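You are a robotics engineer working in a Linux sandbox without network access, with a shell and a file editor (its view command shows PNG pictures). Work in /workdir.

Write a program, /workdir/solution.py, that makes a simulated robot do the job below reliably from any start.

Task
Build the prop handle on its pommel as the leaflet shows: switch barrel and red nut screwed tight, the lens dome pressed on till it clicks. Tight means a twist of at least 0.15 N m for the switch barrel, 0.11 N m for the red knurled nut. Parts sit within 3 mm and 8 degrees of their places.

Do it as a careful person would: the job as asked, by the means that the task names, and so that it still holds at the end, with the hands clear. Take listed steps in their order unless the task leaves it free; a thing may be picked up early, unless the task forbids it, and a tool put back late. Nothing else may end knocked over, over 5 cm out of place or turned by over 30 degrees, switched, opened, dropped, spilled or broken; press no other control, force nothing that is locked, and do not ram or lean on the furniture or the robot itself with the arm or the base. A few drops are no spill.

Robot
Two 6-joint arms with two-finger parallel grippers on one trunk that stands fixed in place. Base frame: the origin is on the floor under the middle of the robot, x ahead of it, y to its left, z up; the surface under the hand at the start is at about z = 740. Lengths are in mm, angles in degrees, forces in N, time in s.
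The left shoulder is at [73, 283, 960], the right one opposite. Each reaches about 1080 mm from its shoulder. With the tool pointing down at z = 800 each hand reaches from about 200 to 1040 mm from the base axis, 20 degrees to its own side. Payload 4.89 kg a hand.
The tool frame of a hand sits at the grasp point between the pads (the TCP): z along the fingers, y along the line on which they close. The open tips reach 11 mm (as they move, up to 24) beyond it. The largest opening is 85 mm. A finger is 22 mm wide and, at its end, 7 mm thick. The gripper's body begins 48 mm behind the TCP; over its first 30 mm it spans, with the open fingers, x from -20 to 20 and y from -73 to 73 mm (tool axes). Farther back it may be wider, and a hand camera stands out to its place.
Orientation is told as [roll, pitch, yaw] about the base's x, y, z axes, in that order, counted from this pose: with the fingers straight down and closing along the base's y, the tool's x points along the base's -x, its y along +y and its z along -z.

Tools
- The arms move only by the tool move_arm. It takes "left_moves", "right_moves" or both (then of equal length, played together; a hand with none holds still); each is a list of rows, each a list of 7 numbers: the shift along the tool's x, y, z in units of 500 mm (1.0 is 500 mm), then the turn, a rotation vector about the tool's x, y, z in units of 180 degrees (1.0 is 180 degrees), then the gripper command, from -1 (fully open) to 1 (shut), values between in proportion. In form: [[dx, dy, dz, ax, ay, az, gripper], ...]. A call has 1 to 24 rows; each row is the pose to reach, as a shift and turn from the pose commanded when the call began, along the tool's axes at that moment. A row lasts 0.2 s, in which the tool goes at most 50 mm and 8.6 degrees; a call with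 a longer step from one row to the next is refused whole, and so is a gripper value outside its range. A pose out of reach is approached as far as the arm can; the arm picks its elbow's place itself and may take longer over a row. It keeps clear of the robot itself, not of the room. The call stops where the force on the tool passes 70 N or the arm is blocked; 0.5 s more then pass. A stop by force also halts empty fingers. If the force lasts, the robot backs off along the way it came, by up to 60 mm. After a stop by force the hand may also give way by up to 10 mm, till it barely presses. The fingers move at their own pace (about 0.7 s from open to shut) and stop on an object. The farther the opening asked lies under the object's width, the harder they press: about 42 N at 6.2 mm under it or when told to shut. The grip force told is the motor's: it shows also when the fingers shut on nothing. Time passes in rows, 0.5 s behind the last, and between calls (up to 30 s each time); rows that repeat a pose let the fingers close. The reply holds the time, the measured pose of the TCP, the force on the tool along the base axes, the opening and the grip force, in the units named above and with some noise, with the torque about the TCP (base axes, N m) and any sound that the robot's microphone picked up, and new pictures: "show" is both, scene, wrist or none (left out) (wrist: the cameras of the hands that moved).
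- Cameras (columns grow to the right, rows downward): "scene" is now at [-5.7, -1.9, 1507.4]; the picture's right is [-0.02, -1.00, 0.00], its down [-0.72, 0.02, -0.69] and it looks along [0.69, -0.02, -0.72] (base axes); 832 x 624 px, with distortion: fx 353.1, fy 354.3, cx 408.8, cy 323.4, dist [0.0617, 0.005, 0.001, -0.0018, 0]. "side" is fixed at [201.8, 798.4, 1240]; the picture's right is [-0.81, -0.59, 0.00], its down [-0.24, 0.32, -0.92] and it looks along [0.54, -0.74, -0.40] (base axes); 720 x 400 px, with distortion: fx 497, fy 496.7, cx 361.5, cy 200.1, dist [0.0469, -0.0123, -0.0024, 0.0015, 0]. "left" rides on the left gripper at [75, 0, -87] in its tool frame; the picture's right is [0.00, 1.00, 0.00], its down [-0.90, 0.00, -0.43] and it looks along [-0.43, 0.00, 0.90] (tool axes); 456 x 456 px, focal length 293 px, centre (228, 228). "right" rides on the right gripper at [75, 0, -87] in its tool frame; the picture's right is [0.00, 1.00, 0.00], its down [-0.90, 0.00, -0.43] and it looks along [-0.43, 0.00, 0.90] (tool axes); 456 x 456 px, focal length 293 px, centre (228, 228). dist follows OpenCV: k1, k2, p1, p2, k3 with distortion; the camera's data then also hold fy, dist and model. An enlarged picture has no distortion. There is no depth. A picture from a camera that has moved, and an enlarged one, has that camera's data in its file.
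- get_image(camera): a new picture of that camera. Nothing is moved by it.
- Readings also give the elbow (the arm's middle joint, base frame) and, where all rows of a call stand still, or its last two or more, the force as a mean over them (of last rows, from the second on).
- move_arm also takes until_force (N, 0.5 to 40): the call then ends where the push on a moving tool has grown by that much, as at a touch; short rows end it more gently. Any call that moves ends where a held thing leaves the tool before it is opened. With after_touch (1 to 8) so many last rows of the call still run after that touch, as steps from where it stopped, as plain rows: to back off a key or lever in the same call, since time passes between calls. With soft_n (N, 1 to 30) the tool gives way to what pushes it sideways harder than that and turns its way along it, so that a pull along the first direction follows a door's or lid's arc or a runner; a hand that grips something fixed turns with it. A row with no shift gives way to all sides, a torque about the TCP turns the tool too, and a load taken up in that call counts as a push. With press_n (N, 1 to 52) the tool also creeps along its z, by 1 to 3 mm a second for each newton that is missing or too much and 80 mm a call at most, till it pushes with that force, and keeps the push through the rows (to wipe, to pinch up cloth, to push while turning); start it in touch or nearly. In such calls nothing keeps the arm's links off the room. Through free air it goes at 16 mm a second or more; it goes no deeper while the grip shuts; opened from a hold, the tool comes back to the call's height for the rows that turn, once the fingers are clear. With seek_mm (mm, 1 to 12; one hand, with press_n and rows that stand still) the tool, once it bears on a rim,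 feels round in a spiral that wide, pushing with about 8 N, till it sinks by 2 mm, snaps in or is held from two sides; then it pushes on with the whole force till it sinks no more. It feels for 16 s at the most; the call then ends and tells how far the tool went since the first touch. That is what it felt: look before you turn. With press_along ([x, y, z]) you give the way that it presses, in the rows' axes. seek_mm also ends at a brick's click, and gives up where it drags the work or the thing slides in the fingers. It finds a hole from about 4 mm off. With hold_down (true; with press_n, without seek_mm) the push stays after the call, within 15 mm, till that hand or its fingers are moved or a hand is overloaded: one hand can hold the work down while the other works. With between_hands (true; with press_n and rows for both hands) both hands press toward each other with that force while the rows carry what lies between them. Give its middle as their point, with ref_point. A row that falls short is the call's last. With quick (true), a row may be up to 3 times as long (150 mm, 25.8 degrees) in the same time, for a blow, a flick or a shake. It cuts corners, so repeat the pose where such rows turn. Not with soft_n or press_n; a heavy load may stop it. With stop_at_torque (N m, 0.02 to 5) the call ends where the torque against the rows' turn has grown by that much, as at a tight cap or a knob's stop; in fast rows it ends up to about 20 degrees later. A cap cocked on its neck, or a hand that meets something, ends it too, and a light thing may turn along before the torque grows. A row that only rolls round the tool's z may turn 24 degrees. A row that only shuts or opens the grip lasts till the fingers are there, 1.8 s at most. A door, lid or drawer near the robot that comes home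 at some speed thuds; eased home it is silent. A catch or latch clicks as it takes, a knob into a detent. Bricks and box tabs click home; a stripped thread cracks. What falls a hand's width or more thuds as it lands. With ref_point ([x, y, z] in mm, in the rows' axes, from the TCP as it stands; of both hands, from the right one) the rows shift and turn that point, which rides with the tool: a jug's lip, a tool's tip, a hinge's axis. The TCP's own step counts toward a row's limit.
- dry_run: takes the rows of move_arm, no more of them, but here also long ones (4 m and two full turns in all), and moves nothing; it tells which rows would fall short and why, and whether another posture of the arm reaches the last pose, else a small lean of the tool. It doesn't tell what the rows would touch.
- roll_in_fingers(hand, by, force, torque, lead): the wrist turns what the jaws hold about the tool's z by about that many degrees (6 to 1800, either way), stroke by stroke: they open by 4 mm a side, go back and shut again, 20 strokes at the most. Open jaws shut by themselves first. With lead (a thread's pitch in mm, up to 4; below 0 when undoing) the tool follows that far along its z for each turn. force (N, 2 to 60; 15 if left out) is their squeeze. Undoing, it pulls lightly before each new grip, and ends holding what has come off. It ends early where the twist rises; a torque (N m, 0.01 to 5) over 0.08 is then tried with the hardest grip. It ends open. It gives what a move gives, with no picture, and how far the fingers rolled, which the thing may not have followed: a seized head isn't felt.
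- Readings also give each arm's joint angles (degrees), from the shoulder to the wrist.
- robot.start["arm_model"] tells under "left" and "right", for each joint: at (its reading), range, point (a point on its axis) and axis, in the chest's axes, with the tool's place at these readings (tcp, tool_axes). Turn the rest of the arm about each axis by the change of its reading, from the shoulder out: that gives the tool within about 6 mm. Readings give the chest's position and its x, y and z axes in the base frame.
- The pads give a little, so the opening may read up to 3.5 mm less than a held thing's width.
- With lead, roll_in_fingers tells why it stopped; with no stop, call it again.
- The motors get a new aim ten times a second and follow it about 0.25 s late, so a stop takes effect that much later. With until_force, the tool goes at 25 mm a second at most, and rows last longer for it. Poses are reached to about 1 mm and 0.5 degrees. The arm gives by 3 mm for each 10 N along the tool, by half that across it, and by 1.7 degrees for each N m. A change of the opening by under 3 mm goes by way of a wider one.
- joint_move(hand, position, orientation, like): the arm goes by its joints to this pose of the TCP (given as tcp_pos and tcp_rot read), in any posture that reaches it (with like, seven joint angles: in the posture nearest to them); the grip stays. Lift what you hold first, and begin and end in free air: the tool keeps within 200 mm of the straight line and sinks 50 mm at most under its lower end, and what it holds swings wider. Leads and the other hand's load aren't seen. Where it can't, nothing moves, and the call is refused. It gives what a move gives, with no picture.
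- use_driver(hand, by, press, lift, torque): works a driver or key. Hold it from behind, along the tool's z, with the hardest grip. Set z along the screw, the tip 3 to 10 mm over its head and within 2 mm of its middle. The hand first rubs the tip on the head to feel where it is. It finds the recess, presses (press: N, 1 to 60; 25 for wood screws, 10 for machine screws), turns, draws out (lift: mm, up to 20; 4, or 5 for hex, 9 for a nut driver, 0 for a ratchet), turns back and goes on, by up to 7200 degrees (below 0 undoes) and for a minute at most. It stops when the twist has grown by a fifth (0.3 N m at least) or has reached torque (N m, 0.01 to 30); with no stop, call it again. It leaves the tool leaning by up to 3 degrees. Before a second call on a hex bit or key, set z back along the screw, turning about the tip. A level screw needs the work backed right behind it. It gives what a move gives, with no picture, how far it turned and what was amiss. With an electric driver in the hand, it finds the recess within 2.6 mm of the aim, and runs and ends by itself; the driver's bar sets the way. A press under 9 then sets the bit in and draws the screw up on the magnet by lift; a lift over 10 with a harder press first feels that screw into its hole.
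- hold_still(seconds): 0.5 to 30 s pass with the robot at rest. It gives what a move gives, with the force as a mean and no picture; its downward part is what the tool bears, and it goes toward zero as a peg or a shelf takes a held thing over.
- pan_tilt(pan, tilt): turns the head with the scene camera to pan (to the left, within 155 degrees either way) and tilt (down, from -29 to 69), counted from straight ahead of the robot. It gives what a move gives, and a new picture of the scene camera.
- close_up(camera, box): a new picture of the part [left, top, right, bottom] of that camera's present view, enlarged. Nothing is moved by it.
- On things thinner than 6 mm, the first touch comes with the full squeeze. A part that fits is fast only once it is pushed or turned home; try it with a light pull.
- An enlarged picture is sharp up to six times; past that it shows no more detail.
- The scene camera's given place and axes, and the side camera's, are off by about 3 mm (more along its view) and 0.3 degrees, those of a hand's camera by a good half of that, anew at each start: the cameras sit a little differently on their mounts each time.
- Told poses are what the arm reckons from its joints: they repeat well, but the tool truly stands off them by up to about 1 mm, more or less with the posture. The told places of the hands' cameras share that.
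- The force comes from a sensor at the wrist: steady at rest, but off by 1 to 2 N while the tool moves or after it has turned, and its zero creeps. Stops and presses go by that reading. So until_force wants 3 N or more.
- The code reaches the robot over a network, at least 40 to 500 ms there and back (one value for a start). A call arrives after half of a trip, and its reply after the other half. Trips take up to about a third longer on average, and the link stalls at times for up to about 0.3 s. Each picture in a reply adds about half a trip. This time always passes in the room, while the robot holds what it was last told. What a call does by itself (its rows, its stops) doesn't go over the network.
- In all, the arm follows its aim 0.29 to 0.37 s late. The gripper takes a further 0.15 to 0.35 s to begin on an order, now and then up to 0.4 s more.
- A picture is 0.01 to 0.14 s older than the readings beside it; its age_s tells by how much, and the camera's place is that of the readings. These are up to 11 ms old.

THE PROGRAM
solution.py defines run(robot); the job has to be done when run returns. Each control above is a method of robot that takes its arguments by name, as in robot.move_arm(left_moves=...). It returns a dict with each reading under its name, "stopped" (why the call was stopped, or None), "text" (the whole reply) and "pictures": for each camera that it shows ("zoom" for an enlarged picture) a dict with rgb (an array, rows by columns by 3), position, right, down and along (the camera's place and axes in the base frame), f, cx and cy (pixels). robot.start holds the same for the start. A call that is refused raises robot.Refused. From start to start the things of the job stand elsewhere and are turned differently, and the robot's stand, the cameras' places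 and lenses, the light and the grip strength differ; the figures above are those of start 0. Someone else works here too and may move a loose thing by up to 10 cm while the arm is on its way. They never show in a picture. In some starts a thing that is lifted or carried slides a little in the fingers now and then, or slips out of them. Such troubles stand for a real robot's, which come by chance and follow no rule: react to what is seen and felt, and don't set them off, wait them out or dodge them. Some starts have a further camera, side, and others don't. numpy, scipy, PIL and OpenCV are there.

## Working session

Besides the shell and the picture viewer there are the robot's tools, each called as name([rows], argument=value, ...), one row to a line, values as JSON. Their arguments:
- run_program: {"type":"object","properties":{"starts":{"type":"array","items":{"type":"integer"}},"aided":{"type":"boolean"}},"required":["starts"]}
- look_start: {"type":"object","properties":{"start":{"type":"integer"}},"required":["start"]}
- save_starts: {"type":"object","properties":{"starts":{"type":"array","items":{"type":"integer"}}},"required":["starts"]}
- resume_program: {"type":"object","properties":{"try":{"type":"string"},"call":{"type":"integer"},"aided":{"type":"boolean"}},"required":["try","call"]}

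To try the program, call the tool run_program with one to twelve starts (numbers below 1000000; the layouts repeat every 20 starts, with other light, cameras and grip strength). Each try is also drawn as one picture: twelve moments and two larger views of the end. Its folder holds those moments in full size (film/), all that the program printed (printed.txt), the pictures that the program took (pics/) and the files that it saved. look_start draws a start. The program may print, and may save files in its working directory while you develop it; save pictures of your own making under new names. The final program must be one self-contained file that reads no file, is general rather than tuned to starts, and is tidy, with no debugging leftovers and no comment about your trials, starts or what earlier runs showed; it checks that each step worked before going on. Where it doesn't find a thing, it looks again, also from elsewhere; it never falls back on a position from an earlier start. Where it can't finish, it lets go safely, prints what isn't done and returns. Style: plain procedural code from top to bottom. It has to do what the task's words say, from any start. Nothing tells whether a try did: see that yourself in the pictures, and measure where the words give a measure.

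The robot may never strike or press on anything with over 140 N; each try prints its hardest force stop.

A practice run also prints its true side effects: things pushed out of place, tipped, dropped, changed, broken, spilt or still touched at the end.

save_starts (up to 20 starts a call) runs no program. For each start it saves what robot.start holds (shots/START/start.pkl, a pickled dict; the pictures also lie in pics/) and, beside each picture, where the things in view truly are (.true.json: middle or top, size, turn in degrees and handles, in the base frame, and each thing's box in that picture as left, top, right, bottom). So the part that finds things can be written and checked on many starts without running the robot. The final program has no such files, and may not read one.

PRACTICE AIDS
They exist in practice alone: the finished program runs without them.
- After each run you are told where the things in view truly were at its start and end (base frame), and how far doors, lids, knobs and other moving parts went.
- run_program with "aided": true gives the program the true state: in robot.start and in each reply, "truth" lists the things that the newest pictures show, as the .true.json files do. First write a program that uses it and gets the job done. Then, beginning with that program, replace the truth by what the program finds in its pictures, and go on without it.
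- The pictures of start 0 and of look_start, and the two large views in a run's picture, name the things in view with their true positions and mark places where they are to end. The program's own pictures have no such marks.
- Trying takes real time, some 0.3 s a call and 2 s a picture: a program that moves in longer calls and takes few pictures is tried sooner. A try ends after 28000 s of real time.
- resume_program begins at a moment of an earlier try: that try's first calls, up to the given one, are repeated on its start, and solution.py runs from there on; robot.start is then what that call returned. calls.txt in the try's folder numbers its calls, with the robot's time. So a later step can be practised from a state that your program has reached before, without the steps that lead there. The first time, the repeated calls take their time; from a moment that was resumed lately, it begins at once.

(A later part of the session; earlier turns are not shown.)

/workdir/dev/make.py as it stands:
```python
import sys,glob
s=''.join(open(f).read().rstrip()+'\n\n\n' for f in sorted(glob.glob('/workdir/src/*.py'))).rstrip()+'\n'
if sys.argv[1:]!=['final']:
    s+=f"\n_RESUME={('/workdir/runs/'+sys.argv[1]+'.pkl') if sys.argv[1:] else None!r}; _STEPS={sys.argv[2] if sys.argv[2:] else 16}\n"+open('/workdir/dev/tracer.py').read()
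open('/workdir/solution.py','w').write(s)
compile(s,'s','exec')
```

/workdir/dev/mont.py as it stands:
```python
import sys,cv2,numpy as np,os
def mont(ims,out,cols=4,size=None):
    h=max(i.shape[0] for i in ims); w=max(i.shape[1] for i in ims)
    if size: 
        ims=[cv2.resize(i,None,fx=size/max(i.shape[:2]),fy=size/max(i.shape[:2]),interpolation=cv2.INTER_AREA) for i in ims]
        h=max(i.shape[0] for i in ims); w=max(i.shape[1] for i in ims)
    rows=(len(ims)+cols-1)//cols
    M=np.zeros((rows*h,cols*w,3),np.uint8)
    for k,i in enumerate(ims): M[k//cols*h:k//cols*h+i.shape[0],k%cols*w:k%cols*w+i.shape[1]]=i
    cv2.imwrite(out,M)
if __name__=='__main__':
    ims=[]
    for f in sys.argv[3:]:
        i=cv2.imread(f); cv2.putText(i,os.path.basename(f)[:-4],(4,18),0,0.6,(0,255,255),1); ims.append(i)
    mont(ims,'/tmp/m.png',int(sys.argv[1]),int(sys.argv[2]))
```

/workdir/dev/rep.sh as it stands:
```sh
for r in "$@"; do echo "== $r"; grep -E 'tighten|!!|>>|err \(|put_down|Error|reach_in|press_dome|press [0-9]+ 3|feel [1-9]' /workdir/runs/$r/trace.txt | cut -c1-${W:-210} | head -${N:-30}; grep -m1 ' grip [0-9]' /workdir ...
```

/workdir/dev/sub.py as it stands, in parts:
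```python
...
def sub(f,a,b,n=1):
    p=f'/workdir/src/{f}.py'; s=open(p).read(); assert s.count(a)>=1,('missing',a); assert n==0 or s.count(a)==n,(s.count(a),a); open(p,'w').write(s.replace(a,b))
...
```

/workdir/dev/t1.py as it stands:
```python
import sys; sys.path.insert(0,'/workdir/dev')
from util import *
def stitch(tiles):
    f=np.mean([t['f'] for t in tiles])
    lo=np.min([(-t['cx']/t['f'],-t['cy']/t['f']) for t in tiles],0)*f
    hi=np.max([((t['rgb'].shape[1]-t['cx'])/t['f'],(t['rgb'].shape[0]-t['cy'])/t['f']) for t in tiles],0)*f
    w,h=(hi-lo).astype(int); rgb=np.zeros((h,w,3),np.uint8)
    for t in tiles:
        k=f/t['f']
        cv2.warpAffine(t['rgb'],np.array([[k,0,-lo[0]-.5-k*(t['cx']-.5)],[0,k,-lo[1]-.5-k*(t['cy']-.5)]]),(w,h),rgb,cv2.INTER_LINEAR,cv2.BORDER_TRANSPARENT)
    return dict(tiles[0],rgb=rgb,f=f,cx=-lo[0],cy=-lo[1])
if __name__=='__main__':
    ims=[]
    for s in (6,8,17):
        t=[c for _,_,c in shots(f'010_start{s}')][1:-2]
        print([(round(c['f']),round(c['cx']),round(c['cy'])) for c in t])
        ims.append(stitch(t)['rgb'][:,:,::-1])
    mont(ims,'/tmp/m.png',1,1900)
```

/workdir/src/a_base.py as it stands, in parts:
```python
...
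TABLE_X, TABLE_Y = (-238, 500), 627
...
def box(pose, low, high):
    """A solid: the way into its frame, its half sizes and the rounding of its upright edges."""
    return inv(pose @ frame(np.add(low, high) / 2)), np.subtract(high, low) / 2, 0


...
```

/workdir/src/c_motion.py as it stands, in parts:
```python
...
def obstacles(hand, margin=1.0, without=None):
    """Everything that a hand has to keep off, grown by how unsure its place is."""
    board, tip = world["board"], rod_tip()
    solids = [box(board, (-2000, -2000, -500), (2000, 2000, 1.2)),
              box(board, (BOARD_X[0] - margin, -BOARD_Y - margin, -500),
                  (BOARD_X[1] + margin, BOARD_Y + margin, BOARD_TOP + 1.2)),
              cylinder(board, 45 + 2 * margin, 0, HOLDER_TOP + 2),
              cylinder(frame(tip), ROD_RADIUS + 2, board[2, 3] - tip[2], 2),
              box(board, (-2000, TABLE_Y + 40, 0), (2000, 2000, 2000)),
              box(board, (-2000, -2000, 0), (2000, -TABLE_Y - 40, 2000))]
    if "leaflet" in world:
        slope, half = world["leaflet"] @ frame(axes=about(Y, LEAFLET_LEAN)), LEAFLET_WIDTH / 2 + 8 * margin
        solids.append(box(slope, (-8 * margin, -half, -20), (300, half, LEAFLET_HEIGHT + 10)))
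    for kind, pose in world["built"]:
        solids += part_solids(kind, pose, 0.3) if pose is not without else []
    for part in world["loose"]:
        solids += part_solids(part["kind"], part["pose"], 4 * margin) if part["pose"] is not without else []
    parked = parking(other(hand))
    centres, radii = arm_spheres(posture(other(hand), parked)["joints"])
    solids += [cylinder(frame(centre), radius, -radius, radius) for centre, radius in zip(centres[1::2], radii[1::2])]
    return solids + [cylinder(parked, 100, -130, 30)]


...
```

View /workdir/shots/5/pics/000_scene.png

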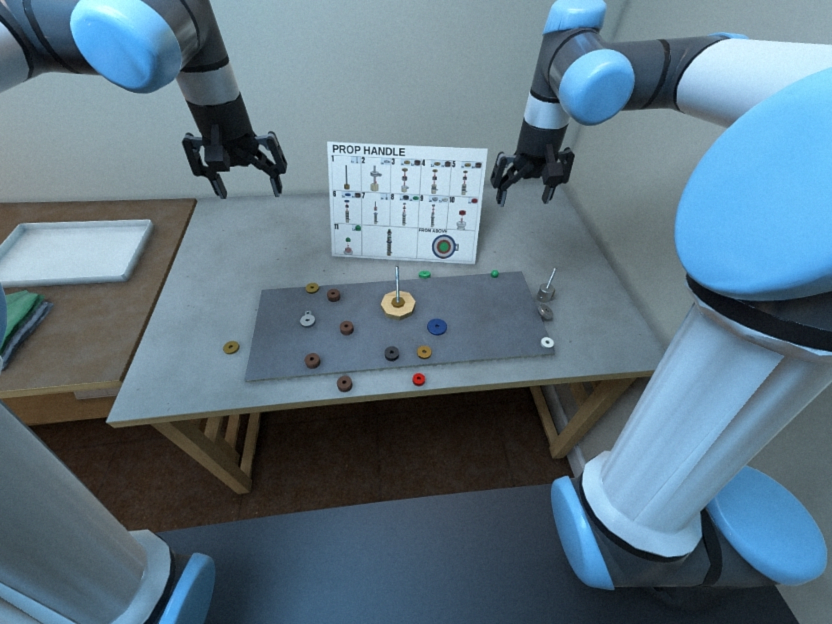

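```bash
cd /workdir && python dev/mont.py 5 400 $(for i in $(seq 0 19); do echo shots/$i/pics/000_scene.png; done); cat dev/t7.py; cat dev/dv.py
```

```text
from dv import *
from t1 import stitch
from lib0 import rough_holder
def fake(hand,T):
    rig['reply'][hand+'_tcp_pos']=place(T); rig['reply'][hand+'_tcp_rot']=Rotation.from_matrix(T[:3,:3]@DOWN).as_euler('xyz',degrees=True); rig['reply'][hand+'_finger_gap']=50
def setup(s):
    f=f'/tmp/world{s}.pkl'
    if not os.path.exists(f):
        sh=[c for _,_,c in shots(f'010_start{s}')]; c=stitch(sh[1:-2]); H=wood_spot(sh[0])
        H0=np.array([round((H[0]-637)/50)*50+637.5,round((H[1]+2)/50)*50-2,740])
        v=make_view(c['rgb'],told_camera(c),c['f'],(c['cx'],c['cy']))
        T,sc=fit(board_outline,[v],frame(H),(10,10,4,.3,.3,1.5),rounds=5,tries=120)
        world.clear(); world.update(board=frame(H0,about(Z,yaw(T))),built=[],loose=[],absent=[],setbacks=0); v['camera']=world['board']@inv(T)@v['camera']
        E=lines(leaflet_corners()*(.4,1,.4),4)
        L,ls=best_of([fit(lambda e:E,[v],frame(H0+[185,y,0]),[20,25,0,0,0,5],rounds=5) for y in range(-150,151,50)]); world['leaflet']=L
        find_parts(v,ORDER); pickle.dump(world,open(f,'wb'))
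    world.clear(); world.update(pickle.load(open(f,'rb')))
    rig.update(reply={},held={})
    for h in SIDE: fake(h,parking(h))
if __name__=='__main__':
  for s in map(int,sys.argv[1:]):
    setup(s); print('start',s,place(world['board']),[(p['kind'],place(p['pose']).round().tolist(),round(float(p['score']),2)) for p in world['loose'][16:]])
    for kind in ORDER:
        for rep in range(2):
            part=sightings_of(kind)[0]; t0=time.time()
            try:
                hand,goal,direct=plan_grasp(part); dt=time.time()-t0
                fake(other(hand),parking(other(hand))); r1=route(hand,goal@LOOKOUT)
                grip=inv(goal)@part['pose']; fake(hand,raised(goal,45)); forget(part); rig['held'][hand]=(kind,grip,goal)
                rel=plan_release(hand,kind,grip,rod_places(kind) if direct else spare_places(kind))
                r2=route(hand,viewpoints(rel[:3,:3],beside(kind,grip))[0] if direct else raised(rel,45)); rig['held'].clear(); fake(hand,raised(rel,50))
            except (RuntimeError,TypeError) as e: print('   FAIL',kind,e,place(part['pose']),tilt(part['pose'])); forget(part); rig['held'].clear(); break
            if tilt(grip)<179 or not direct or dt>1: print('  ',kind,hand,direct,'part',place(part['pose']).round(),round(tilt(part['pose'])),'lean',round(np.degrees(np.arctan2(grip[0,2],-grip[2,2]))),place(grip).round(1),posture(hand,goal)['angles'].round(),posture(hand,rel)['angles'].round(),len(r1),len(r2),'%.1fs'%dt)
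            if direct: break
            world['loose'].append(dict(kind=kind,pose=raised(rel@grip,-4),score=2,stood=True))
        enter_built(kind)
import os; os.environ['OPENBLAS_NUM_THREADS']='1'
import sys,time; sys.path.insert(0,'/workdir/dev')
from util import *
for _f in sorted(glob.glob('/workdir/src/*.py')): exec(compile(open(_f).read(),_f,'exec'))
cv2.setNumThreads(1); np.set_printoptions(precision=2,suppress=True,linewidth=200)
def bright(view): return np.ascontiguousarray((255*(view['rgb'][:,:,::-1]/255.)**.7).astype(np.uint8))
def draw(view,edges,T,im=None,col=(0,0,255),r=10):
    if im is None: im=bright(view)
    E=edges(apply(inv(T),view['camera'][:3,3]))
    for u in project(view,apply(T,E[:,:3])):
        if abs(u).max()<5000: cv2.circle(im,(int(round(u[0]*16)),int(round(u[1]*16))),r,col,-1,cv2.LINE_AA,4)
    return im
def revive(v): return make_view(v['rgb'],v['camera'],v['f'],v['centre']+.5)
```

View /tmp/m.png

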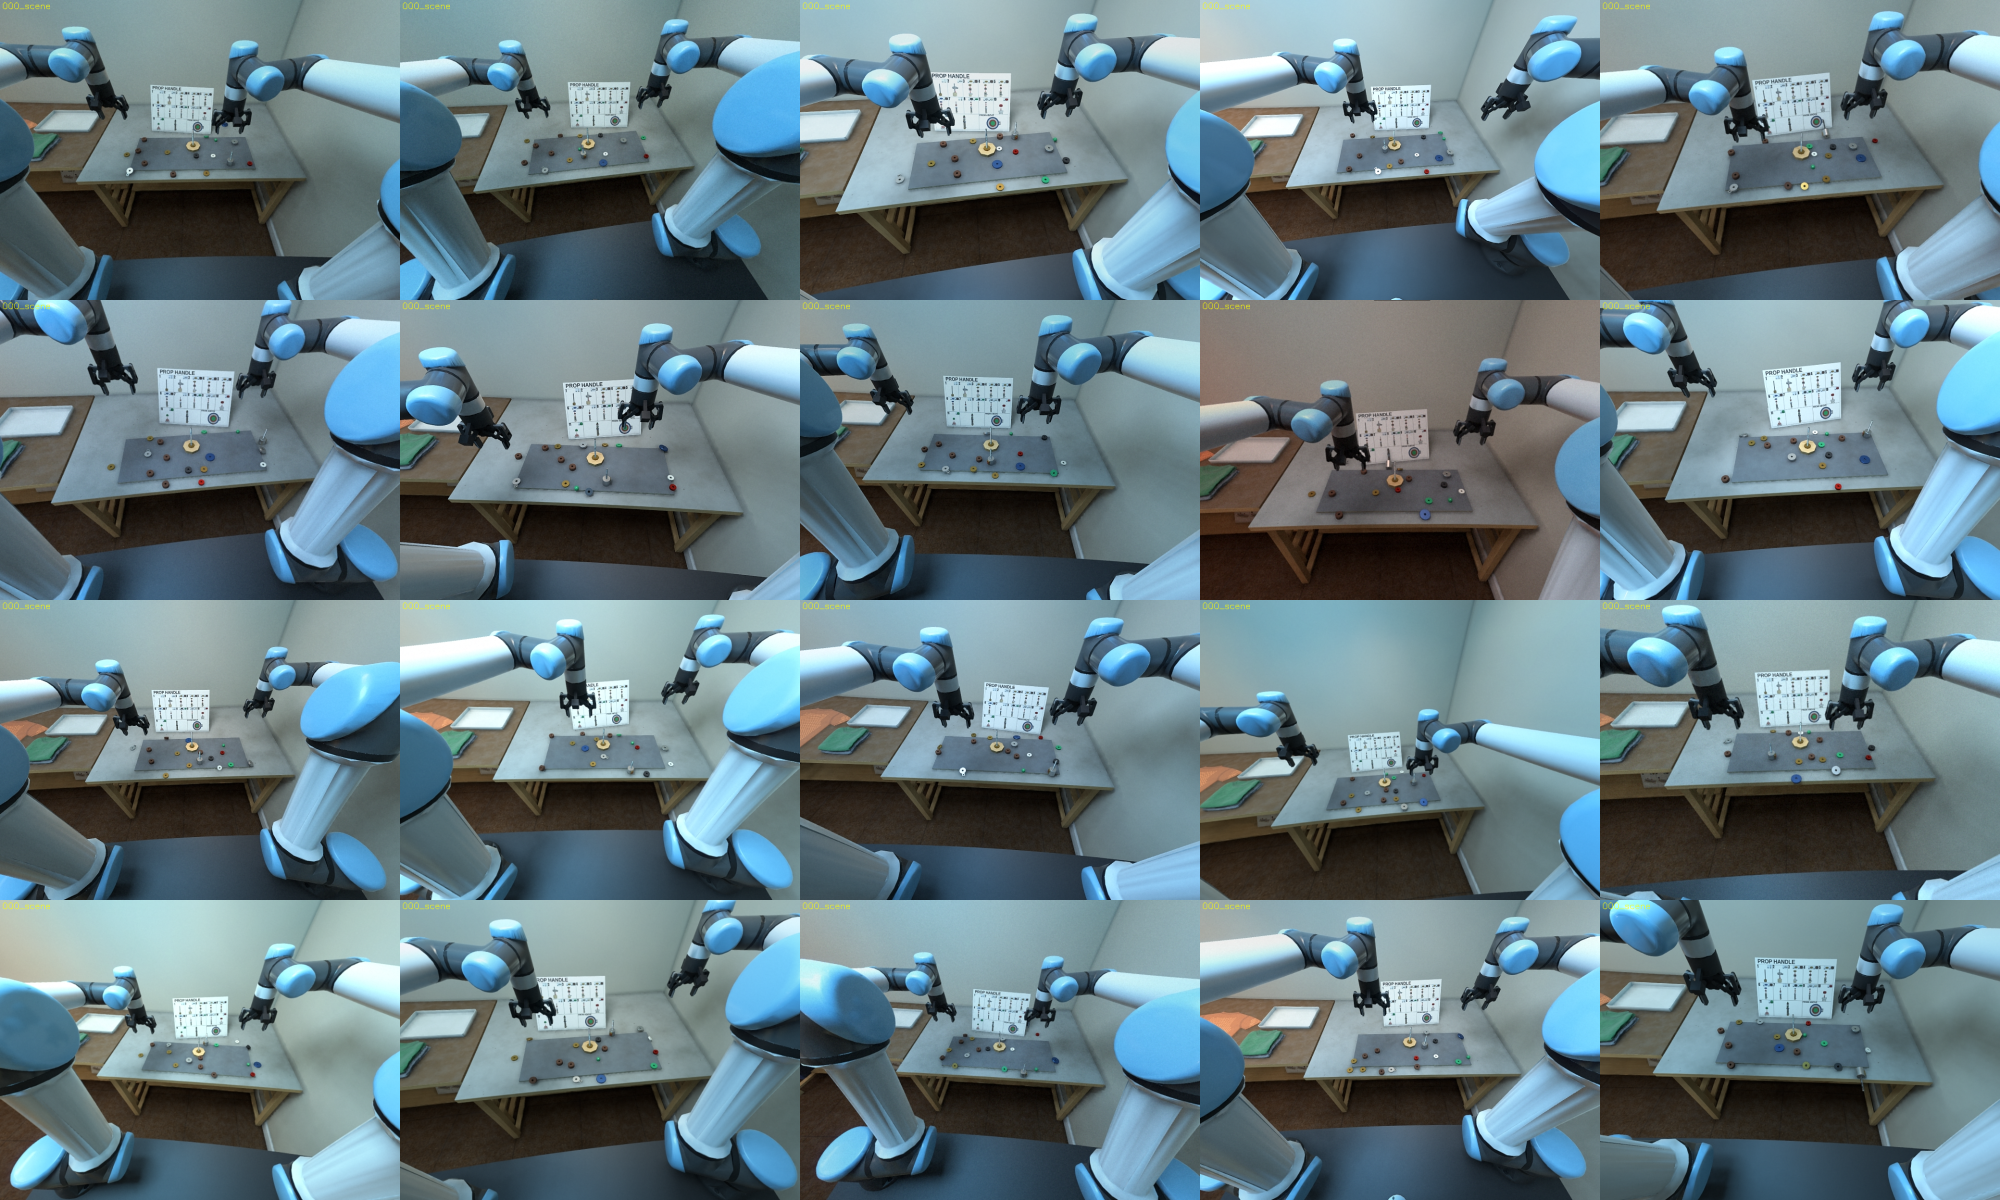

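```bash
cd /workdir/dev && cat sub.py && python - <<'E'
from sub import *
sub('c_motion','''              box(board, (-2000, TABLE_Y + 40, 0), (2000, 2000, 2000)),
              box(board, (-2000, -2000, 0), (2000, -TABLE_Y - 40, 2000))]''','''              box(board, (TABLE_X[1] + 10, -2000, 0), (2000, 2000, 2000)),
              box(board, (-2000, -2000, 0), (2000, -TABLE_Y - 8, 2000))]''')
E
grep -n "TABLE_Y" ../src/c_motion.py; time python t7.py 0 2 4 6 7 8 9 12 17 19 2>&1 | cut -c1-200
```

```text
import re
def sub(f,a,b,n=1):
    p=f'/workdir/src/{f}.py'; s=open(p).read(); assert s.count(a)>=1,('missing',a); assert n==0 or s.count(a)==n,(s.count(a),a); open(p,'w').write(s.replace(a,b))
def redef(f,text):
    """replace top-level functions by name; new ones go after the previously replaced one"""
    p=f'/workdir/src/{f}.py'; s=open(p).read(); pos=len(s)
    for part in re.split(r'(?m)^(?=def )',text):
        if not part.strip(): continue
        name=re.match(r'def (\w+)',part)[1]; part=part.rstrip()+'\n\n\n'
        m=re.search(rf'(?ms)^def {name}\(.*?(?=^\S|\Z)',s)
        a,b=m.span() if m else (pos,pos)
        s=s[:a]+part+s[b:]; pos=a+len(part)
    open(p,'w').write(s)
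def undef(f,*names):
    p=f'/workdir/src/{f}.py'; s=open(p).read()
    for name in names:
        s,n=re.subn(rf'(?ms)^def {name}\(.*?(?=^\S|\Z)','',s); assert n==1,name
    open(p,'w').write(s)
63:              box(board, (-2000, -2000, 0), (2000, -TABLE_Y - 8, 2000))]
start 0 [787.5  -2.  740. ] []
   belt collar left True part [606. 354. 751.] 20 lean 12 [-3.   0.  19.7] [ 6.  9.  3. 28.] [ -18.    4.  -11. -110.] 1 2 0.1s
   blue guard right True part [1037. -242.  744.] 0 lean -24 [ 8.9  0.  19.4] [ 2. 24.  2. -5.] [ 19.  24.   4. -10.] 1 2 0.2s
   green light ring right True part [888. -94. 754.] 41 lean -48 [ 3.   0.  21.5] [  7.   6.  19. -10.] [ 15.  45.  18. -17.] 1 2 0.6s
start 2 [687.5 -52.  740. ] [('belt collar', [851.0, -232.0, 758.0], 0.38)]
   white ring right True part [ 689. -115.  755.] 0 lean -12 [ 0.   0.  23.3] [ 11.   6.  10. -60.] [ 16.   7.  10. -53.] 2 2 1.0s
start 4 [ 687.5 -102.   740. ] [('belt collar', [805.0, -262.0, 751.0], 0.35)]
   switch barrel right False part [ 823. -260.  762.] 75 lean -72 [39.9  0.  32.4] [ 4. -3. -5.  4.] [ -4.  40.  66. -48.] 1 2 0.0s
   white ring right True part [ 676. -169.  755.] 0 lean -12 [-0.   0.  23.3] [  7.   9.   8. -41.] [ 13.  10.   7. -36.] 2 2 1.0s
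start 6 [637.5  48.  740. ] []
   brass spacer left True part [748.   1. 750.] 22 lean -12 [ 3.   0.  20.7] [-21. -10.  -3. -20.] [-22.  12.   3. -12.] 1 2 0.0s
   blue guard right True part [ 738. -314.  753.] 23 lean -12 [-0.1  0.  18.5] [-7. -4. 12. 25.] [29. 12. -2.  9.] 1 2 0.0s
start 7 [737.5  48.  740. ] []
   leather grip ring left True part [631. 109. 760.] 0 lean 12 [-0.2  0.  17.9] [-14. -10.  -7. -35.] [-16. -10.  -7. -36.] 2 2 0.1s
   green light ring right True part [ 553. -283.  754.] 39 lean 12 [ 3.  -0.  21.5] [  6.  26. -11.  49.] [22. -6. 11. 61.] 2 2 0.0s
   flared emitter left False part [840.  77. 760.] 139 lean 108 [ 2.4  0.  18.8] [ -8.  33. -21.  -0.] [-11. -60. -10.  -6.] 1 3 6.5s
   flared emitter left True part [613. 129. 767.] 48 lean 12 [-0.8  0.  22.2] [-20.  34.  12. -17.] [-18. -11.  -4. -17.] 2 2 0.1s
start 8 [737.5  -2.  740. ] [('finned neck', [845.0, 35.0, 756.0], 0.33)]
   brass spacer right True part [837. -29. 754.] 43 lean -36 [ 6.  -0.  21.7] [ 12.  -7.  18. -11.] [ 18.  34.  13. -18.] 1 2 0.3s
   switch barrel right False part [866.  36. 765.] 60 lean -72 [39.9  0.  32.4] [19. 15.  7. 15.] [ 11.  66.  41. -17.] 1 3 0.1s
   red knurled nut right True part [678. -17. 757.] 0 lean -12 [ 0.   0.  22.7] [23. 12. -1.  4.] [22. 12. -0.  2.] 2 2 0.0s
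start 9 [ 637.5 -102.   740. ] [('belt collar', [739.0, 224.0, 756.0], 0.48)]
   FAIL belt collar cannot unpack non-iterable NoneType object [ 789.16 -481.16  757.72] 89.49513538956462
   lens dome right True part [ 722. -217.  764.] 52 lean 24 [-1.1 -0.  17.7] [ 10.  26. -12.  24.] [ 13. -22.   9.  22.] 2 2 0.1s
start 12 [737.5  48.  740. ] []
   blue guard right True part [849. -81. 751.] 18 lean -12 [-0.1  0.  18.5] [ 12.  -6.   7. -19.] [ 24.  12.   3. -15.] 1 2 0.0s
start 17 [737.5  48.  740. ] [('belt collar', [785.0, 32.0, 767.0], 0.33)]
   brass spacer left True part [556. 320. 753.] 38 lean 12 [-0.   0.  21.7] [ 5. 25. -2.  1.] [-18. -12.  -2.  -8.] 1 1 0.0s
   leather grip ring left True part [848. 318. 755.] 26 lean -12 [ 0.2  0.  17.9] [  1. -14.   4. -13.] [-19.  12.   2.  -9.] 1 1 0.0s
   flared emitter right True part [823.  29. 760.] 0 lean 12 [-0.8  0.  22.2] [18. -5. 11. 67.] [22. -4. 11. 71.] 1 2 0.1s
start 19 [687.5  48.  740. ] []
   brass spacer right True part [505. -20. 751.] 26 lean 24 [ 0.   0.  20.7] [ 35.  -0. -13.  -2.] [ 23. -21.  13.  30.] 1 2 0.1s
   switch barrel right False part [ 471. -262.  758.] 89 lean 72 [-39.9   0.   26.7] [ 12.  15. -13.   9.] [ 16. -70.  24.   8.] 1 2 0.0s
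   white ring right True part [ 610. -324.  750.] 25 lean -12 [ 3.   0.  21.3] [-11.  -3.  13.  78.] [29.  9. -8. 39.] 1 2 0.0s
   lens dome right True part [692. -11. 760.] 0 lean -12 [-4.  -0.  20.2] [ 19.   6.  10. -60.] [ 23.   7.  10. -56.] 2 2 1.3s
real	0m34.450s
user	0m34.051s
sys	0m0.388s
```

```bash
cd /workdir && python dev/make.py
```

```text
(no output)
```

run_program(starts=[40,41,42,43,45,49])

```text
start 40: the program ran to its end; ended at 1025 s after 494 calls; force stops 0; side effects: none; picture: runs/019_start40/film.png
truly, at the start (base frame, mm): belt collar middle [596.0, 353.0, 752.0], turned 157.0 degrees; leather grip ring middle [753.0, 337.0, 760.0], turned -173.0 degrees; brass spacer middle [737.0, 406.0, 744.0], turned -115.0 degrees; leather grip ring middle [650.0, 279.0, 760.0], turned -19.0 degrees; brass spacer middle [581.0, -76.0, 744.0], turned 135.0 degrees; leather grip ring middle [858.0, 320.0, 760.0], turned -61.0 degrees; brass spacer middle [742.0, 158.0, 755.0], turned -19.0 degrees; leather grip ring middle [574.0, 110.0, 749.0], turned 132.0 degrees; blue guard middle [1041.0, -242.0, 744.0], turned 141.0 degrees; green light ring middle [892.0, -94.0, 754.0], turned -80.0 degrees; finned neck middle [707.0, -21.0, 758.0], turned 75.0 degrees; white ring middle [706.0, -124.0, 755.0], turned -89.0 degrees; flared emitter middle [823.0, -274.0, 760.0], turned -107.0 degrees; switch barrel middle [642.0, -217.0, 806.0], turned 34.0 degrees; red knurled nut middle [639.0, -332.0, 757.0], turned 45.0 degrees; green lens dome middle [849.0, -155.0, 759.0], turned -7.0 degrees
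truly, at the end (base frame, mm): belt collar middle [788.0, -7.0, 780.0], turned -93.0 degrees; leather grip ring middle [789.0, -2.0, 846.0], turned 154.0 degrees; brass spacer middle [788.0, -3.0, 859.0], turned -159.0 degrees; leather grip ring middle [789.0, -2.0, 872.0], turned -45.0 degrees; brass spacer middle [789.0, -2.0, 833.0], turned 145.0 degrees; leather grip ring middle [789.0, -1.0, 794.0], turned -93.0 degrees; brass spacer middle [788.0, -2.0, 807.0], turned -31.0 degrees; leather grip ring middle [789.0, -3.0, 820.0], turned 119.0 degrees; blue guard middle [788.0, -2.0, 885.0], turned 162.0 degrees; green light ring middle [788.0, -2.0, 933.0], turned -64.0 degrees; finned neck middle [787.0, -2.0, 945.0], turned 70.0 degrees; white ring middle [788.0, -2.0, 955.0], turned -84.0 degrees; flared emitter middle [788.0, -1.0, 968.0], turned -84.0 degrees; switch barrel middle [786.0, -2.0, 944.0], turned -87.0 degrees; red knurled nut middle [788.0, -2.0, 983.0], turned 55.0 degrees; green lens dome middle [788.0, -2.0, 1000.0], turned 3.0 degrees
The prop handle is built.

start 41: the program ran to its end; ended at 817 s after 503 calls; force stops 0; side effects: none; picture: runs/019_start41/film.png
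truly, at the start (base frame, mm): belt collar middle [522.0, 217.0, 756.0], turned 33.0 degrees; leather grip ring middle [639.0, 184.0, 760.0], turned 58.0 degrees; brass spacer middle [786.0, 356.0, 744.0], turned -176.0 degrees; leather grip ring middle [595.0, 341.0, 749.0], turned -171.0 degrees; brass spacer middle [780.0, -3.0, 755.0], turned 42.0 degrees; leather grip ring middle [800.0, 133.0, 755.0], turned -45.0 degrees; brass spacer middle [575.0, 73.0, 755.0], turned -26.0 degrees; leather grip ring middle [718.0, 287.0, 760.0], turned 74.0 degrees; blue guard middle [529.0, -128.0, 755.0], turned -158.0 degrees; green light ring middle [714.0, -444.0, 744.0], turned -156.0 degrees; finned neck middle [766.0, -146.0, 758.0], turned -15.0 degrees; white ring middle [594.0, -153.0, 755.0], turned -85.0 degrees; flared emitter middle [691.0, -292.0, 760.0], turned 137.0 degrees; switch barrel middle [591.0, -15.0, 806.0], turned -69.0 degrees; red knurled nut middle [543.0, -402.0, 757.0], turned 126.0 degrees; green lens dome middle [654.0, 7.0, 759.0], turned 141.0 degrees
truly, at the end (base frame, mm): belt collar middle [688.0, -59.0, 780.0], turned -89.0 degrees; leather grip ring middle [689.0, -53.0, 846.0], turned 31.0 degrees; brass spacer middle [688.0, -53.0, 859.0], turned 146.0 degrees; leather grip ring middle [688.0, -53.0, 794.0], turned 148.0 degrees; brass spacer middle [688.0, -52.0, 833.0], turned 34.0 degrees; leather grip ring middle [688.0, -53.0, 872.0], turned -71.0 degrees; brass spacer middle [689.0, -52.0, 807.0], turned -31.0 degrees; leather grip ring middle [689.0, -51.0, 820.0], turned 43.0 degrees; blue guard middle [688.0, -52.0, 885.0], turned -161.0 degrees; green light ring middle [688.0, -52.0, 933.0], turned -122.0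 degrees; finned neck middle [689.0, -52.0, 945.0], turned -14.0 degrees; white ring middle [687.0, -52.0, 955.0], turned -86.0 degrees; flared emitter middle [689.0, -52.0, 968.0], turned 152.0 degrees; switch barrel middle [686.0, -52.0, 944.0], turned -92.0 degrees; red knurled nut middle [688.0, -52.0, 983.0], turned 142.0 degrees; green lens dome middle [688.0, -52.0, 1000.0], turned 143.0 degrees
The prop handle is built.

start 42: the program ran to its end; ended at 1400 s after 785 calls; force stops 0; side effects: sh dome is still touched; picture: runs/019_start42/film.png
truly, at the start (base frame, mm): belt collar middle [571.0, 354.0, 745.0], turned 16.0 degrees; leather grip ring middle [776.0, -130.0, 760.0], turned 103.0 degrees; brass spacer middle [634.0, 220.0, 755.0], turned 144.0 degrees; leather grip ring middle [552.0, 97.0, 760.0], turned -39.0 degrees; brass spacer middle [469.0, -89.0, 744.0], turned -90.0 degrees; leather grip ring middle [754.0, 169.0, 760.0], turned 106.0 degrees; brass spacer middle [763.0, 16.0, 755.0], turned 11.0 degrees; leather grip ring middle [647.0, 109.0, 760.0], turned 69.0 degrees; blue guard middle [591.0, -92.0, 755.0], turned -140.0 degrees; green light ring middle [481.0, -299.0, 744.0], turned -72.0 degrees; finned neck middle [579.0, -431.0, 747.0], turned -62.0 degrees; white ring middle [690.0, -115.0, 755.0], turned -65.0 degrees; flared emitter middle [654.0, -365.0, 760.0], turned -165.0 degrees; switch barrel middle [761.0, -210.0, 806.0], turned -79.0 degrees; red knurled nut middle [657.0, -194.0, 757.0], turned -142.0 degrees; green lens dome middle [724.0, -424.0, 753.0], turned -69.0 degrees
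truly, at the end (base frame, mm): belt collar middle [689.0, -58.0, 780.0], turned -86.0 degrees; leather grip ring middle [689.0, -52.0, 794.0], turned 107.0 degrees; brass spacer middle [688.0, -52.0, 833.0], turned 121.0 degrees; leather grip ring middle [689.0, -52.0, 872.0], turned -48.0 degrees; brass spacer middle [689.0, -52.0, 859.0], turned -100.0 degrees; leather grip ring middle [689.0, -52.0, 820.0], turned 92.0 degrees; brass spacer middle [688.0, -52.0, 807.0], turned 10.0 degrees; leather grip ring middle [688.0, -52.0, 846.0], turned 58.0 degrees; blue guard middle [689.0, -53.0, 885.0], turned 121.0 degrees; green light ring middle [690.0, -52.0, 933.0], turned -46.0 degrees; finned neck middle [689.0, -53.0, 945.0], turned -9.0 degrees; white ring middle [689.0, -53.0, 956.0], turned -68.0 degrees; flared emitter middle [688.0, -53.0, 968.0], turned -135.0 degrees; switch barrel middle [687.0, -53.0, 944.0], turned -87.0 degrees; red knurled nut middle [689.0, -53.0, 983.0], turned -151.0 degrees; green lens dome middle [692.0, -53.0, 1012.0], turned -71.0 degrees
At the blue guard: the left arm was stopped: stopped in row 4 (left hand): the held thing left the tool; the commanded pose is now the measured one.
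At the lens dome: the lens dome does not go on the rod.
At the lens dome: the lens dome cannot go on the rod as it is held.
At the lens dome: the lens dome does not go on the rod.
At the lens dome: the lens dome cannot go on the rod as it is held.
At the lens dome: the lens dome does not go on the rod.
CRASH

start 43: the program ran to its end; ended at 1019 s after 587 calls; force stops 0; side effects: none; picture: runs/019_start43/film.png
truly, at the start (base frame, mm): belt collar middle [497.0, 66.0, 752.0], turned 35.0 degrees; leather grip ring middle [828.0, 247.0, 749.0], turned -121.0 degrees; brass spacer middle [763.0, -33.0, 755.0], turned 154.0 degrees; leather grip ring middle [547.0, -82.0, 760.0], turned 155.0 degrees; brass spacer middle [800.0, 100.0, 750.0], turned 154.0 degrees; leather grip ring middle [618.0, 180.0, 760.0], turned 178.0 degrees; brass spacer middle [522.0, -8.0, 755.0], turned 59.0 degrees; leather grip ring middle [519.0, 234.0, 760.0], turned 10.0 degrees; blue guard middle [557.0, -330.0, 755.0], turned 30.0 degrees; green light ring middle [796.0, -406.0, 752.0], turned -87.0 degrees; finned neck middle [755.0, -269.0, 758.0], turned -29.0 degrees; white ring middle [594.0, -192.0, 755.0], turned -163.0 degrees; flared emitter middle [592.0, -409.0, 760.0], turned 143.0 degrees; switch barrel middle [650.0, 14.0, 806.0], turned 125.0 degrees; red knurled nut middle [467.0, -230.0, 746.0], turned -72.0 degrees; green lens dome middle [724.0, -411.0, 759.0], turned -121.0 degrees
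truly, at the end (base frame, mm): belt collar middle [687.0, -58.0, 780.0], turned -93.0 degrees; leather grip ring middle [687.0, -53.0, 794.0], turned -153.0 degrees; brass spacer middle [688.0, -52.0, 832.0], turned 143.0 degrees; leather grip ring middle [688.0, -52.0, 820.0], turned 148.0 degrees; brass spacer middle [689.0, -53.0, 858.0], turned 133.0 degrees; leather grip ring middle [689.0, -52.0, 845.0], turned 155.0 degrees; brass spacer middle [688.0, -53.0, 807.0], turned 60.0 degrees; leather grip ring middle [688.0, -53.0, 871.0], turned -18.0 degrees; blue guard middle [688.0, -52.0, 884.0], turned 51.0 degrees; green light ring middle [689.0, -52.0, 933.0], turned -69.0 degrees; finned neck middle [688.0, -52.0, 944.0], turned -21.0 degrees; white ring middle [687.0, -52.0, 955.0], turned -165.0 degrees; flared emitter middle [688.0, -53.0, 968.0], turned 169.0 degrees; switch barrel middle [688.0, -50.0, 944.0], turned 178.0 degrees; red knurled nut middle [688.0, -52.0, 983.0], turned -85.0 degrees; green lens dome middle [688.0, -52.0, 1000.0], turned -79.0 degrees
The prop handle is built.

start 45: the program ran to its end; ended at 929 s after 498 calls; force stops 0; side effects: none; picture: runs/019_start45/film.png
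truly, at the start (base frame, mm): belt collar middle [618.0, 178.0, 756.0], turned 2.0 degrees; leather grip ring middle [689.0, 115.0, 760.0], turned 14.0 degrees; brass spacer middle [726.0, 173.0, 755.0], turned 79.0 degrees; leather grip ring middle [426.0, 87.0, 749.0], turned 72.0 degrees; brass spacer middle [488.0, -101.0, 755.0], turned -96.0 degrees; leather grip ring middle [488.0, 159.0, 760.0], turned -169.0 degrees; brass spacer middle [558.0, 356.0, 744.0], turned -71.0 degrees; leather grip ring middle [576.0, 81.0, 760.0], turned 132.0 degrees; blue guard middle [561.0, -143.0, 755.0], turned -86.0 degrees; green light ring middle [753.0, -137.0, 750.0], turned 3.0 degrees; finned neck middle [490.0, -24.0, 758.0], turned 69.0 degrees; white ring middle [485.0, -399.0, 755.0], turned -97.0 degrees; flared emitter middle [579.0, -424.0, 754.0], turned -132.0 degrees; switch barrel middle [641.0, -447.0, 795.0], turned 2.0 degrees; red knurled nut middle [421.0, -80.0, 746.0], turned -143.0 degrees; green lens dome middle [728.0, -331.0, 759.0], turned 49.0 degrees
truly, at the end (base frame, mm): belt collar middle [638.0, -59.0, 780.0], turned -92.0 degrees; leather grip ring middle [638.0, -52.0, 794.0], turned -6.0 degrees; brass spacer middle [637.0, -53.0, 833.0], turned 50.0 degrees; leather grip ring middle [639.0, -53.0, 820.0], turned 62.0 degrees; brass spacer middle [639.0, -52.0, 807.0], turned -94.0 degrees; leather grip ring middle [638.0, -52.0, 872.0], turned 171.0 degrees; brass spacer middle [639.0, -53.0, 859.0], turned -115.0 degrees; leather grip ring middle [639.0, -53.0, 846.0], turned 113.0 degrees; blue guard middle [639.0, -53.0, 885.0], turned -80.0 degrees; green light ring middle [639.0, -52.0, 933.0], turned 19.0 degrees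; finned neck middle [638.0, -52.0, 945.0], turned 56.0 degrees; white ring middle [639.0, -52.0, 955.0], turned -66.0 degrees; flared emitter middle [638.0, -52.0, 968.0], turned -62.0 degrees; switch barrel middle [636.0, -52.0, 944.0], turned -90.0 degrees; red knurled nut middle [638.0, -52.0, 983.0], turned -169.0 degrees; green lens dome middle [638.0, -52.0, 1000.0], turned 77.0 degrees
The prop handle is built.

start 49: the program ran to its end; ended at 893 s after 519 calls; force stops 0; side effects: none; picture: runs/019_start49/film.png
truly, at the start (base frame, mm): belt collar middle [751.0, 236.0, 751.0], turned 95.0 degrees; leather grip ring middle [691.0, -293.0, 760.0], turned -49.0 degrees; brass spacer middle [719.0, 125.0, 755.0], turned 6.0 degrees; leather grip ring middle [687.0, -33.0, 760.0], turned 52.0 degrees; brass spacer middle [521.0, -164.0, 755.0], turned 65.0 degrees; leather grip ring middle [477.0, 287.0, 749.0], turned -150.0 degrees; brass spacer middle [688.0, 187.0, 755.0], turned 61.0 degrees; leather grip ring middle [662.0, 104.0, 760.0], turned -134.0 degrees; blue guard middle [547.0, -377.0, 755.0], turned 68.0 degrees; green light ring middle [655.0, -178.0, 755.0], turned 18.0 degrees; finned neck middle [582.0, -204.0, 758.0], turned -46.0 degrees; white ring middle [759.0, -158.0, 744.0], turned 129.0 degrees; flared emitter middle [575.0, -19.0, 760.0], turned -127.0 degrees; switch barrel middle [706.0, -428.0, 806.0], turned 165.0 degrees; red knurled nut middle [409.0, -219.0, 746.0], turned -44.0 degrees; green lens dome middle [732.0, -219.0, 759.0], turned -58.0 degrees
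truly, at the end (base frame, mm): belt collar middle [638.0, -109.0, 780.0], turned -92.0 degrees; leather grip ring middle [639.0, -102.0, 846.0], turned -29.0 degrees; brass spacer middle [638.0, -102.0, 859.0], turned -13.0 degrees; leather grip ring middle [638.0, -103.0, 820.0], turned 42.0 degrees; brass spacer middle [638.0, -102.0, 833.0], turned 61.0 degrees; leather grip ring middle [639.0, -103.0, 872.0], turned 153.0 degrees; brass spacer middle [637.0, -103.0, 807.0], turned 30.0 degrees; leather grip ring middle [637.0, -102.0, 794.0], turned -160.0 degrees; blue guard middle [638.0, -102.0, 885.0], turned 86.0 degrees; green light ring middle [639.0, -102.0, 933.0], turned 32.0 degrees; finned neck middle [638.0, -102.0, 944.0], turned -27.0 degrees; white ring middle [638.0, -101.0, 955.0], turned 133.0 degrees; flared emitter middle [637.0, -102.0, 968.0], turned -143.0 degrees; switch barrel middle [636.0, -102.0, 944.0], turned -105.0 degrees; red knurled nut middle [638.0, -102.0, 983.0], turned -60.0 degrees; green lens dome middle [638.0, -102.0, 1000.0], turned -50.0 degrees
The prop handle is built.
```

```bash
cd /workdir && N=14 W=170 bash dev/rep.sh 019_start{40,41,42,43,45,49}
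```

```text
== 019_start40
 145  291.4    feel 10.26 <789.7 -2.3 924.8 t0.4v y170> err [-0.13 -0.2  10.26] F [-0.9 -0.2  1. ]
 282  585.8   reach_in 45
 299  616.9   tighten True [0.1, 0.09, 0.11, 0.09, 0.08, 0.08, 0.13, 0.09, 0.13, 0.08, 0.07, 0.03, 0.03, 0.26, 0.26, 0.22, 0.22, 0.2, 0.2, 0.32, 0.32, 0.34, 0.34, 0.01, 0
 406  827.0    feel 3.40 <788.6 -2.0 1010.7 t1.2v y-170> err [ 0.62 -0.1   3.35] F [-0.2 -0.1  0.3]
 468  975.5   tighten True [0.09, 0.09, 0.09, 0.1, 0.1, 0.08, 0.12, 0.1, 0.1, 0.09, 0.11, 0.08, 0.15, 0.09, 0.01, 0.0, 0.0, 0.22, 0.22, 0.27, 0.27, -0.01, 0.0, 0.0]
 488 1013.2     >> heard: snap
  27   58.6    grip 35.9 34.4 F [-0.6 -0.1 -0.4]
== 019_start41
 225  341.0    feel 2.99 <688.0 -52.2 993.2 t0.3v y-178> err [ 0.2  -0.08  2.99] F [ 0.5 -0.1  0.1]
 271  436.3   reach_in 45
 291  462.8   tighten True [-0.02, -0.04, -0.02, -0.03, -0.03, -0.04, 0.01, -0.04, -0.02, -0.03, 0.06, 0.03, 0.02, 0.12, 0.12, 0.13, 0.13, 0.13, 0.13, 0.15, 0.15, 0.2, 0.
 397  622.2    feel 4.03 <688.4 -51.7 1009.5 t0.8v y-170> err [-0.43 -0.01  4.01] F [-0.7  1.  -0.4]
 476  770.8   tighten True [-0.02, -0.01, -0.0, -0.02, -0.02, -0.02, -0.01, -0.02, -0.03, -0.02, -0.04, -0.03, 0.02, -0.02, 0.03, -0.02, 0.06, -0.03, -0.01, 0.0, -0.01, 0
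 496  805.2     >> heard: snap
 497  806.7    feel 2.72 <689.5 -55.4 1018.0 t9.7v y120> err [-0.01 -0.04  2.71] F [ 0.1 -0.9  0.9]
  25   40.0    grip 35.1 34.1 F [0.1 0.3 0. ]
== 019_start42
  58   97.3    feel 10.03 <689.4 -51.6 924.5 t0.3v y-140> err [ 0.56 -0.05 10.01] F [0.  0.  0.3]
 205  332.5      >> heard: thud stopped in row 4 (left hand): the held thing left the tool; the commanded pose is now the measured one
 205  332.5      !! move RuntimeError('the left arm was stopped: stopped in row 4 (left hand): the held thing left the tool; the commanded pose is now the measured one')
 205  332.5   put_down left <591.4 -92.4 773.6 t0.0v y167>
 210  342.1    feel 8.71 <591.7 -92.9 775.3 t0.3v y167> err [ 0.3  -0.46  8.69] F [-0.2 -0.3  0.9]
 301  512.4   reach_in 45
 325  545.9   tighten True [-0.0, 0.0, 0.01, -0.01, -0.01, -0.02, 0.03, -0.02, 0.04, -0.02, 0.02, 0.02, 0.04, 0.11, 0.11, 0.07, 0.07, 0.1, 0.1, 0.13, 0.13, 0.13, 0.13, 0.
 430  721.6    feel 4.02 <689.2 -52.1 1010.5 t1.2v y-180> err [0.14 0.26 4.01] F [-0.1  0.1  0.9]
 508  870.9   tighten True [-0.01, -0.01, 0.01, -0.01, 0.01, -0.02, 0.0, -0.02, -0.02, -0.01, 0.01, -0.02, 0.03, -0.0, -0.0, -0.01, -0.0, 0.09, 0.09, 0.1, 0.1, 0.07, 0.07
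 528  901.6    feel 15.53 <705.3 -59.3 1025.6 t24.5v y160> err [ 0.39 -0.77 15.51] F [0.4 0.2 1.4]
 539  913.8    feel 13.09 <703.9 -59.2 1025.8 t23.1v y160> err [-0.18 -0.63 13.07] F [-0.6  0.1  1.3]
 541  932.3    >> the right tool went since the first touch: [-0.5, -0.5, -2.4]
 541  932.3    press 8 3 [702.5, -58.8, 1023.3] [-0.6, 1.0, 9.7]
 551  942.2    feel 15.08 <704.5 -57.6 1023.9 t21.8v y160> err [-0.11  0.77 15.06] F [-0.1  0.5  1.6]
  25   41.7    grip 35.1 20.0 F [-0.4 -0.3  0.1]
== 019_start43
  42   74.8   reach_in 3.95
 113  199.2    feel 11.06 <689.8 -52.2 925.3 t0.8v y170> err [ 0.19 -0.13 11.05] F [ 0.1 -0.2  0.7]
 126  215.4    feel 10.12 <689.3 -52.8 925.0 t0.7v y170> err [ 0.07 -0.6  10.1 ] F [-0.4  0.2  0.1]
 260  437.4    feel 3.49 <688.3 -52.2 995.1 t0.2v y-179> err [ 0.   -0.17  3.48] F [ 0.1 -0.1  0.2]
 309  545.2   reach_in 45
 334  581.2   tighten False [-0.27, -0.26, -0.25, -0.25, -0.3, -0.27, -0.28, -0.26, -0.21, -0.25, -0.04, 0.0, 0.0, -0.01, -0.01, 0.13, 0.13, 0.08, 0.08, 0.05, 0.05, 0.08,
 354  615.4   reach_in 45
 379  653.8   tighten True [-0.23, -0.26, -0.02, 0.0, -0.04, 0.15, 0.15, 0.23, 0.23, 0.22, 0.22, 0.15, 0.15, 0.09, 0.09, 0.14, 0.14, 0.18, 0.18, 0.11, 0.11, 0.17, 0.17, 0
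 490  837.0    feel 3.95 <688.3 -51.7 1011.1 t1.6v y-170> err [-0.37 -0.06  3.93] F [ 0.2 -0.2 -0.7]
 558  972.8   tighten True [-0.27, -0.24, -0.24, -0.26, -0.24, -0.26, -0.23, -0.25, -0.27, -0.25, -0.24, -0.25, -0.22, -0.25, -0.0, -0.0, -0.0, 0.16, 0.16, 0.14, 0.14, 0.
 580 1008.3     >> heard: snap
  27   48.2    grip 35.3 36.5 F [0.4 0.6 0.5]
== 019_start45
  40   73.6   reach_in -3.87
 284  530.2   reach_in 45
 302  559.0   tighten True [0.07, 0.06, 0.11, 0.06, 0.09, 0.05, 0.08, 0.06, 0.12, 0.07, 0.03, 0.0, 0.03, 0.21, 0.21, 0.23, 0.23, 0.2, 0.2, 0.25, 0.25, 0.28, 0.28, 0.36, 0
 408  744.0    feel 2.78 <638.6 -52.3 1009.9 t1.0v y-170> err [0.45 0.07 2.74] F [-0.4  0.3 -0.1]
 470  883.6   tighten True [0.08, 0.06, 0.07, 0.05, 0.07, 0.06, 0.07, 0.05, 0.05, 0.06, 0.06, 0.08, 0.21, 0.06, 0.01, 0.01, 0.0, 0.29, 0.29, 0.26, 0.26, -0.0, -0.01, -0.0
 492  919.5     >> heard: snap
  25   47.0    grip 35.9 41.8 F [-0.1 -0.2  0. ]
== 019_start49
  42   76.1   reach_in 14.08
 246  411.1    feel 2.90 <638.3 -102.1 993.5 t0.5v y180> err [ 0.01 -0.08  2.9 ] F [0.3 0.1 1.2]
 291  510.5   reach_in 45
 313  543.5   tighten True [-0.06, -0.06, -0.04, -0.05, -0.01, -0.05, -0.02, -0.05, -0.01, -0.04, -0.01, -0.03, -0.01, 0.04, 0.04, 0.09, 0.09, 0.07, 0.07, 0.11, 0.11, 0.1
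 420  708.3    feel 3.41 <637.5 -101.8 1009.2 t1.3v y180> err [-0.16  0.14  3.4 ] F [ 0.3 -0.3  0.3]
 492  852.5   tighten True [-0.05, -0.05, -0.04, -0.06, -0.05, -0.05, -0.04, -0.06, -0.04, -0.06, -0.04, -0.05, 0.04, -0.06, 0.07, -0.06, -0.01, -0.02, -0.02, 0.15, 0.15,
 514  884.9     >> heard: snap
  27   48.2    grip 35.6 32.4 F [ 0.2  0.  -0.3]
```

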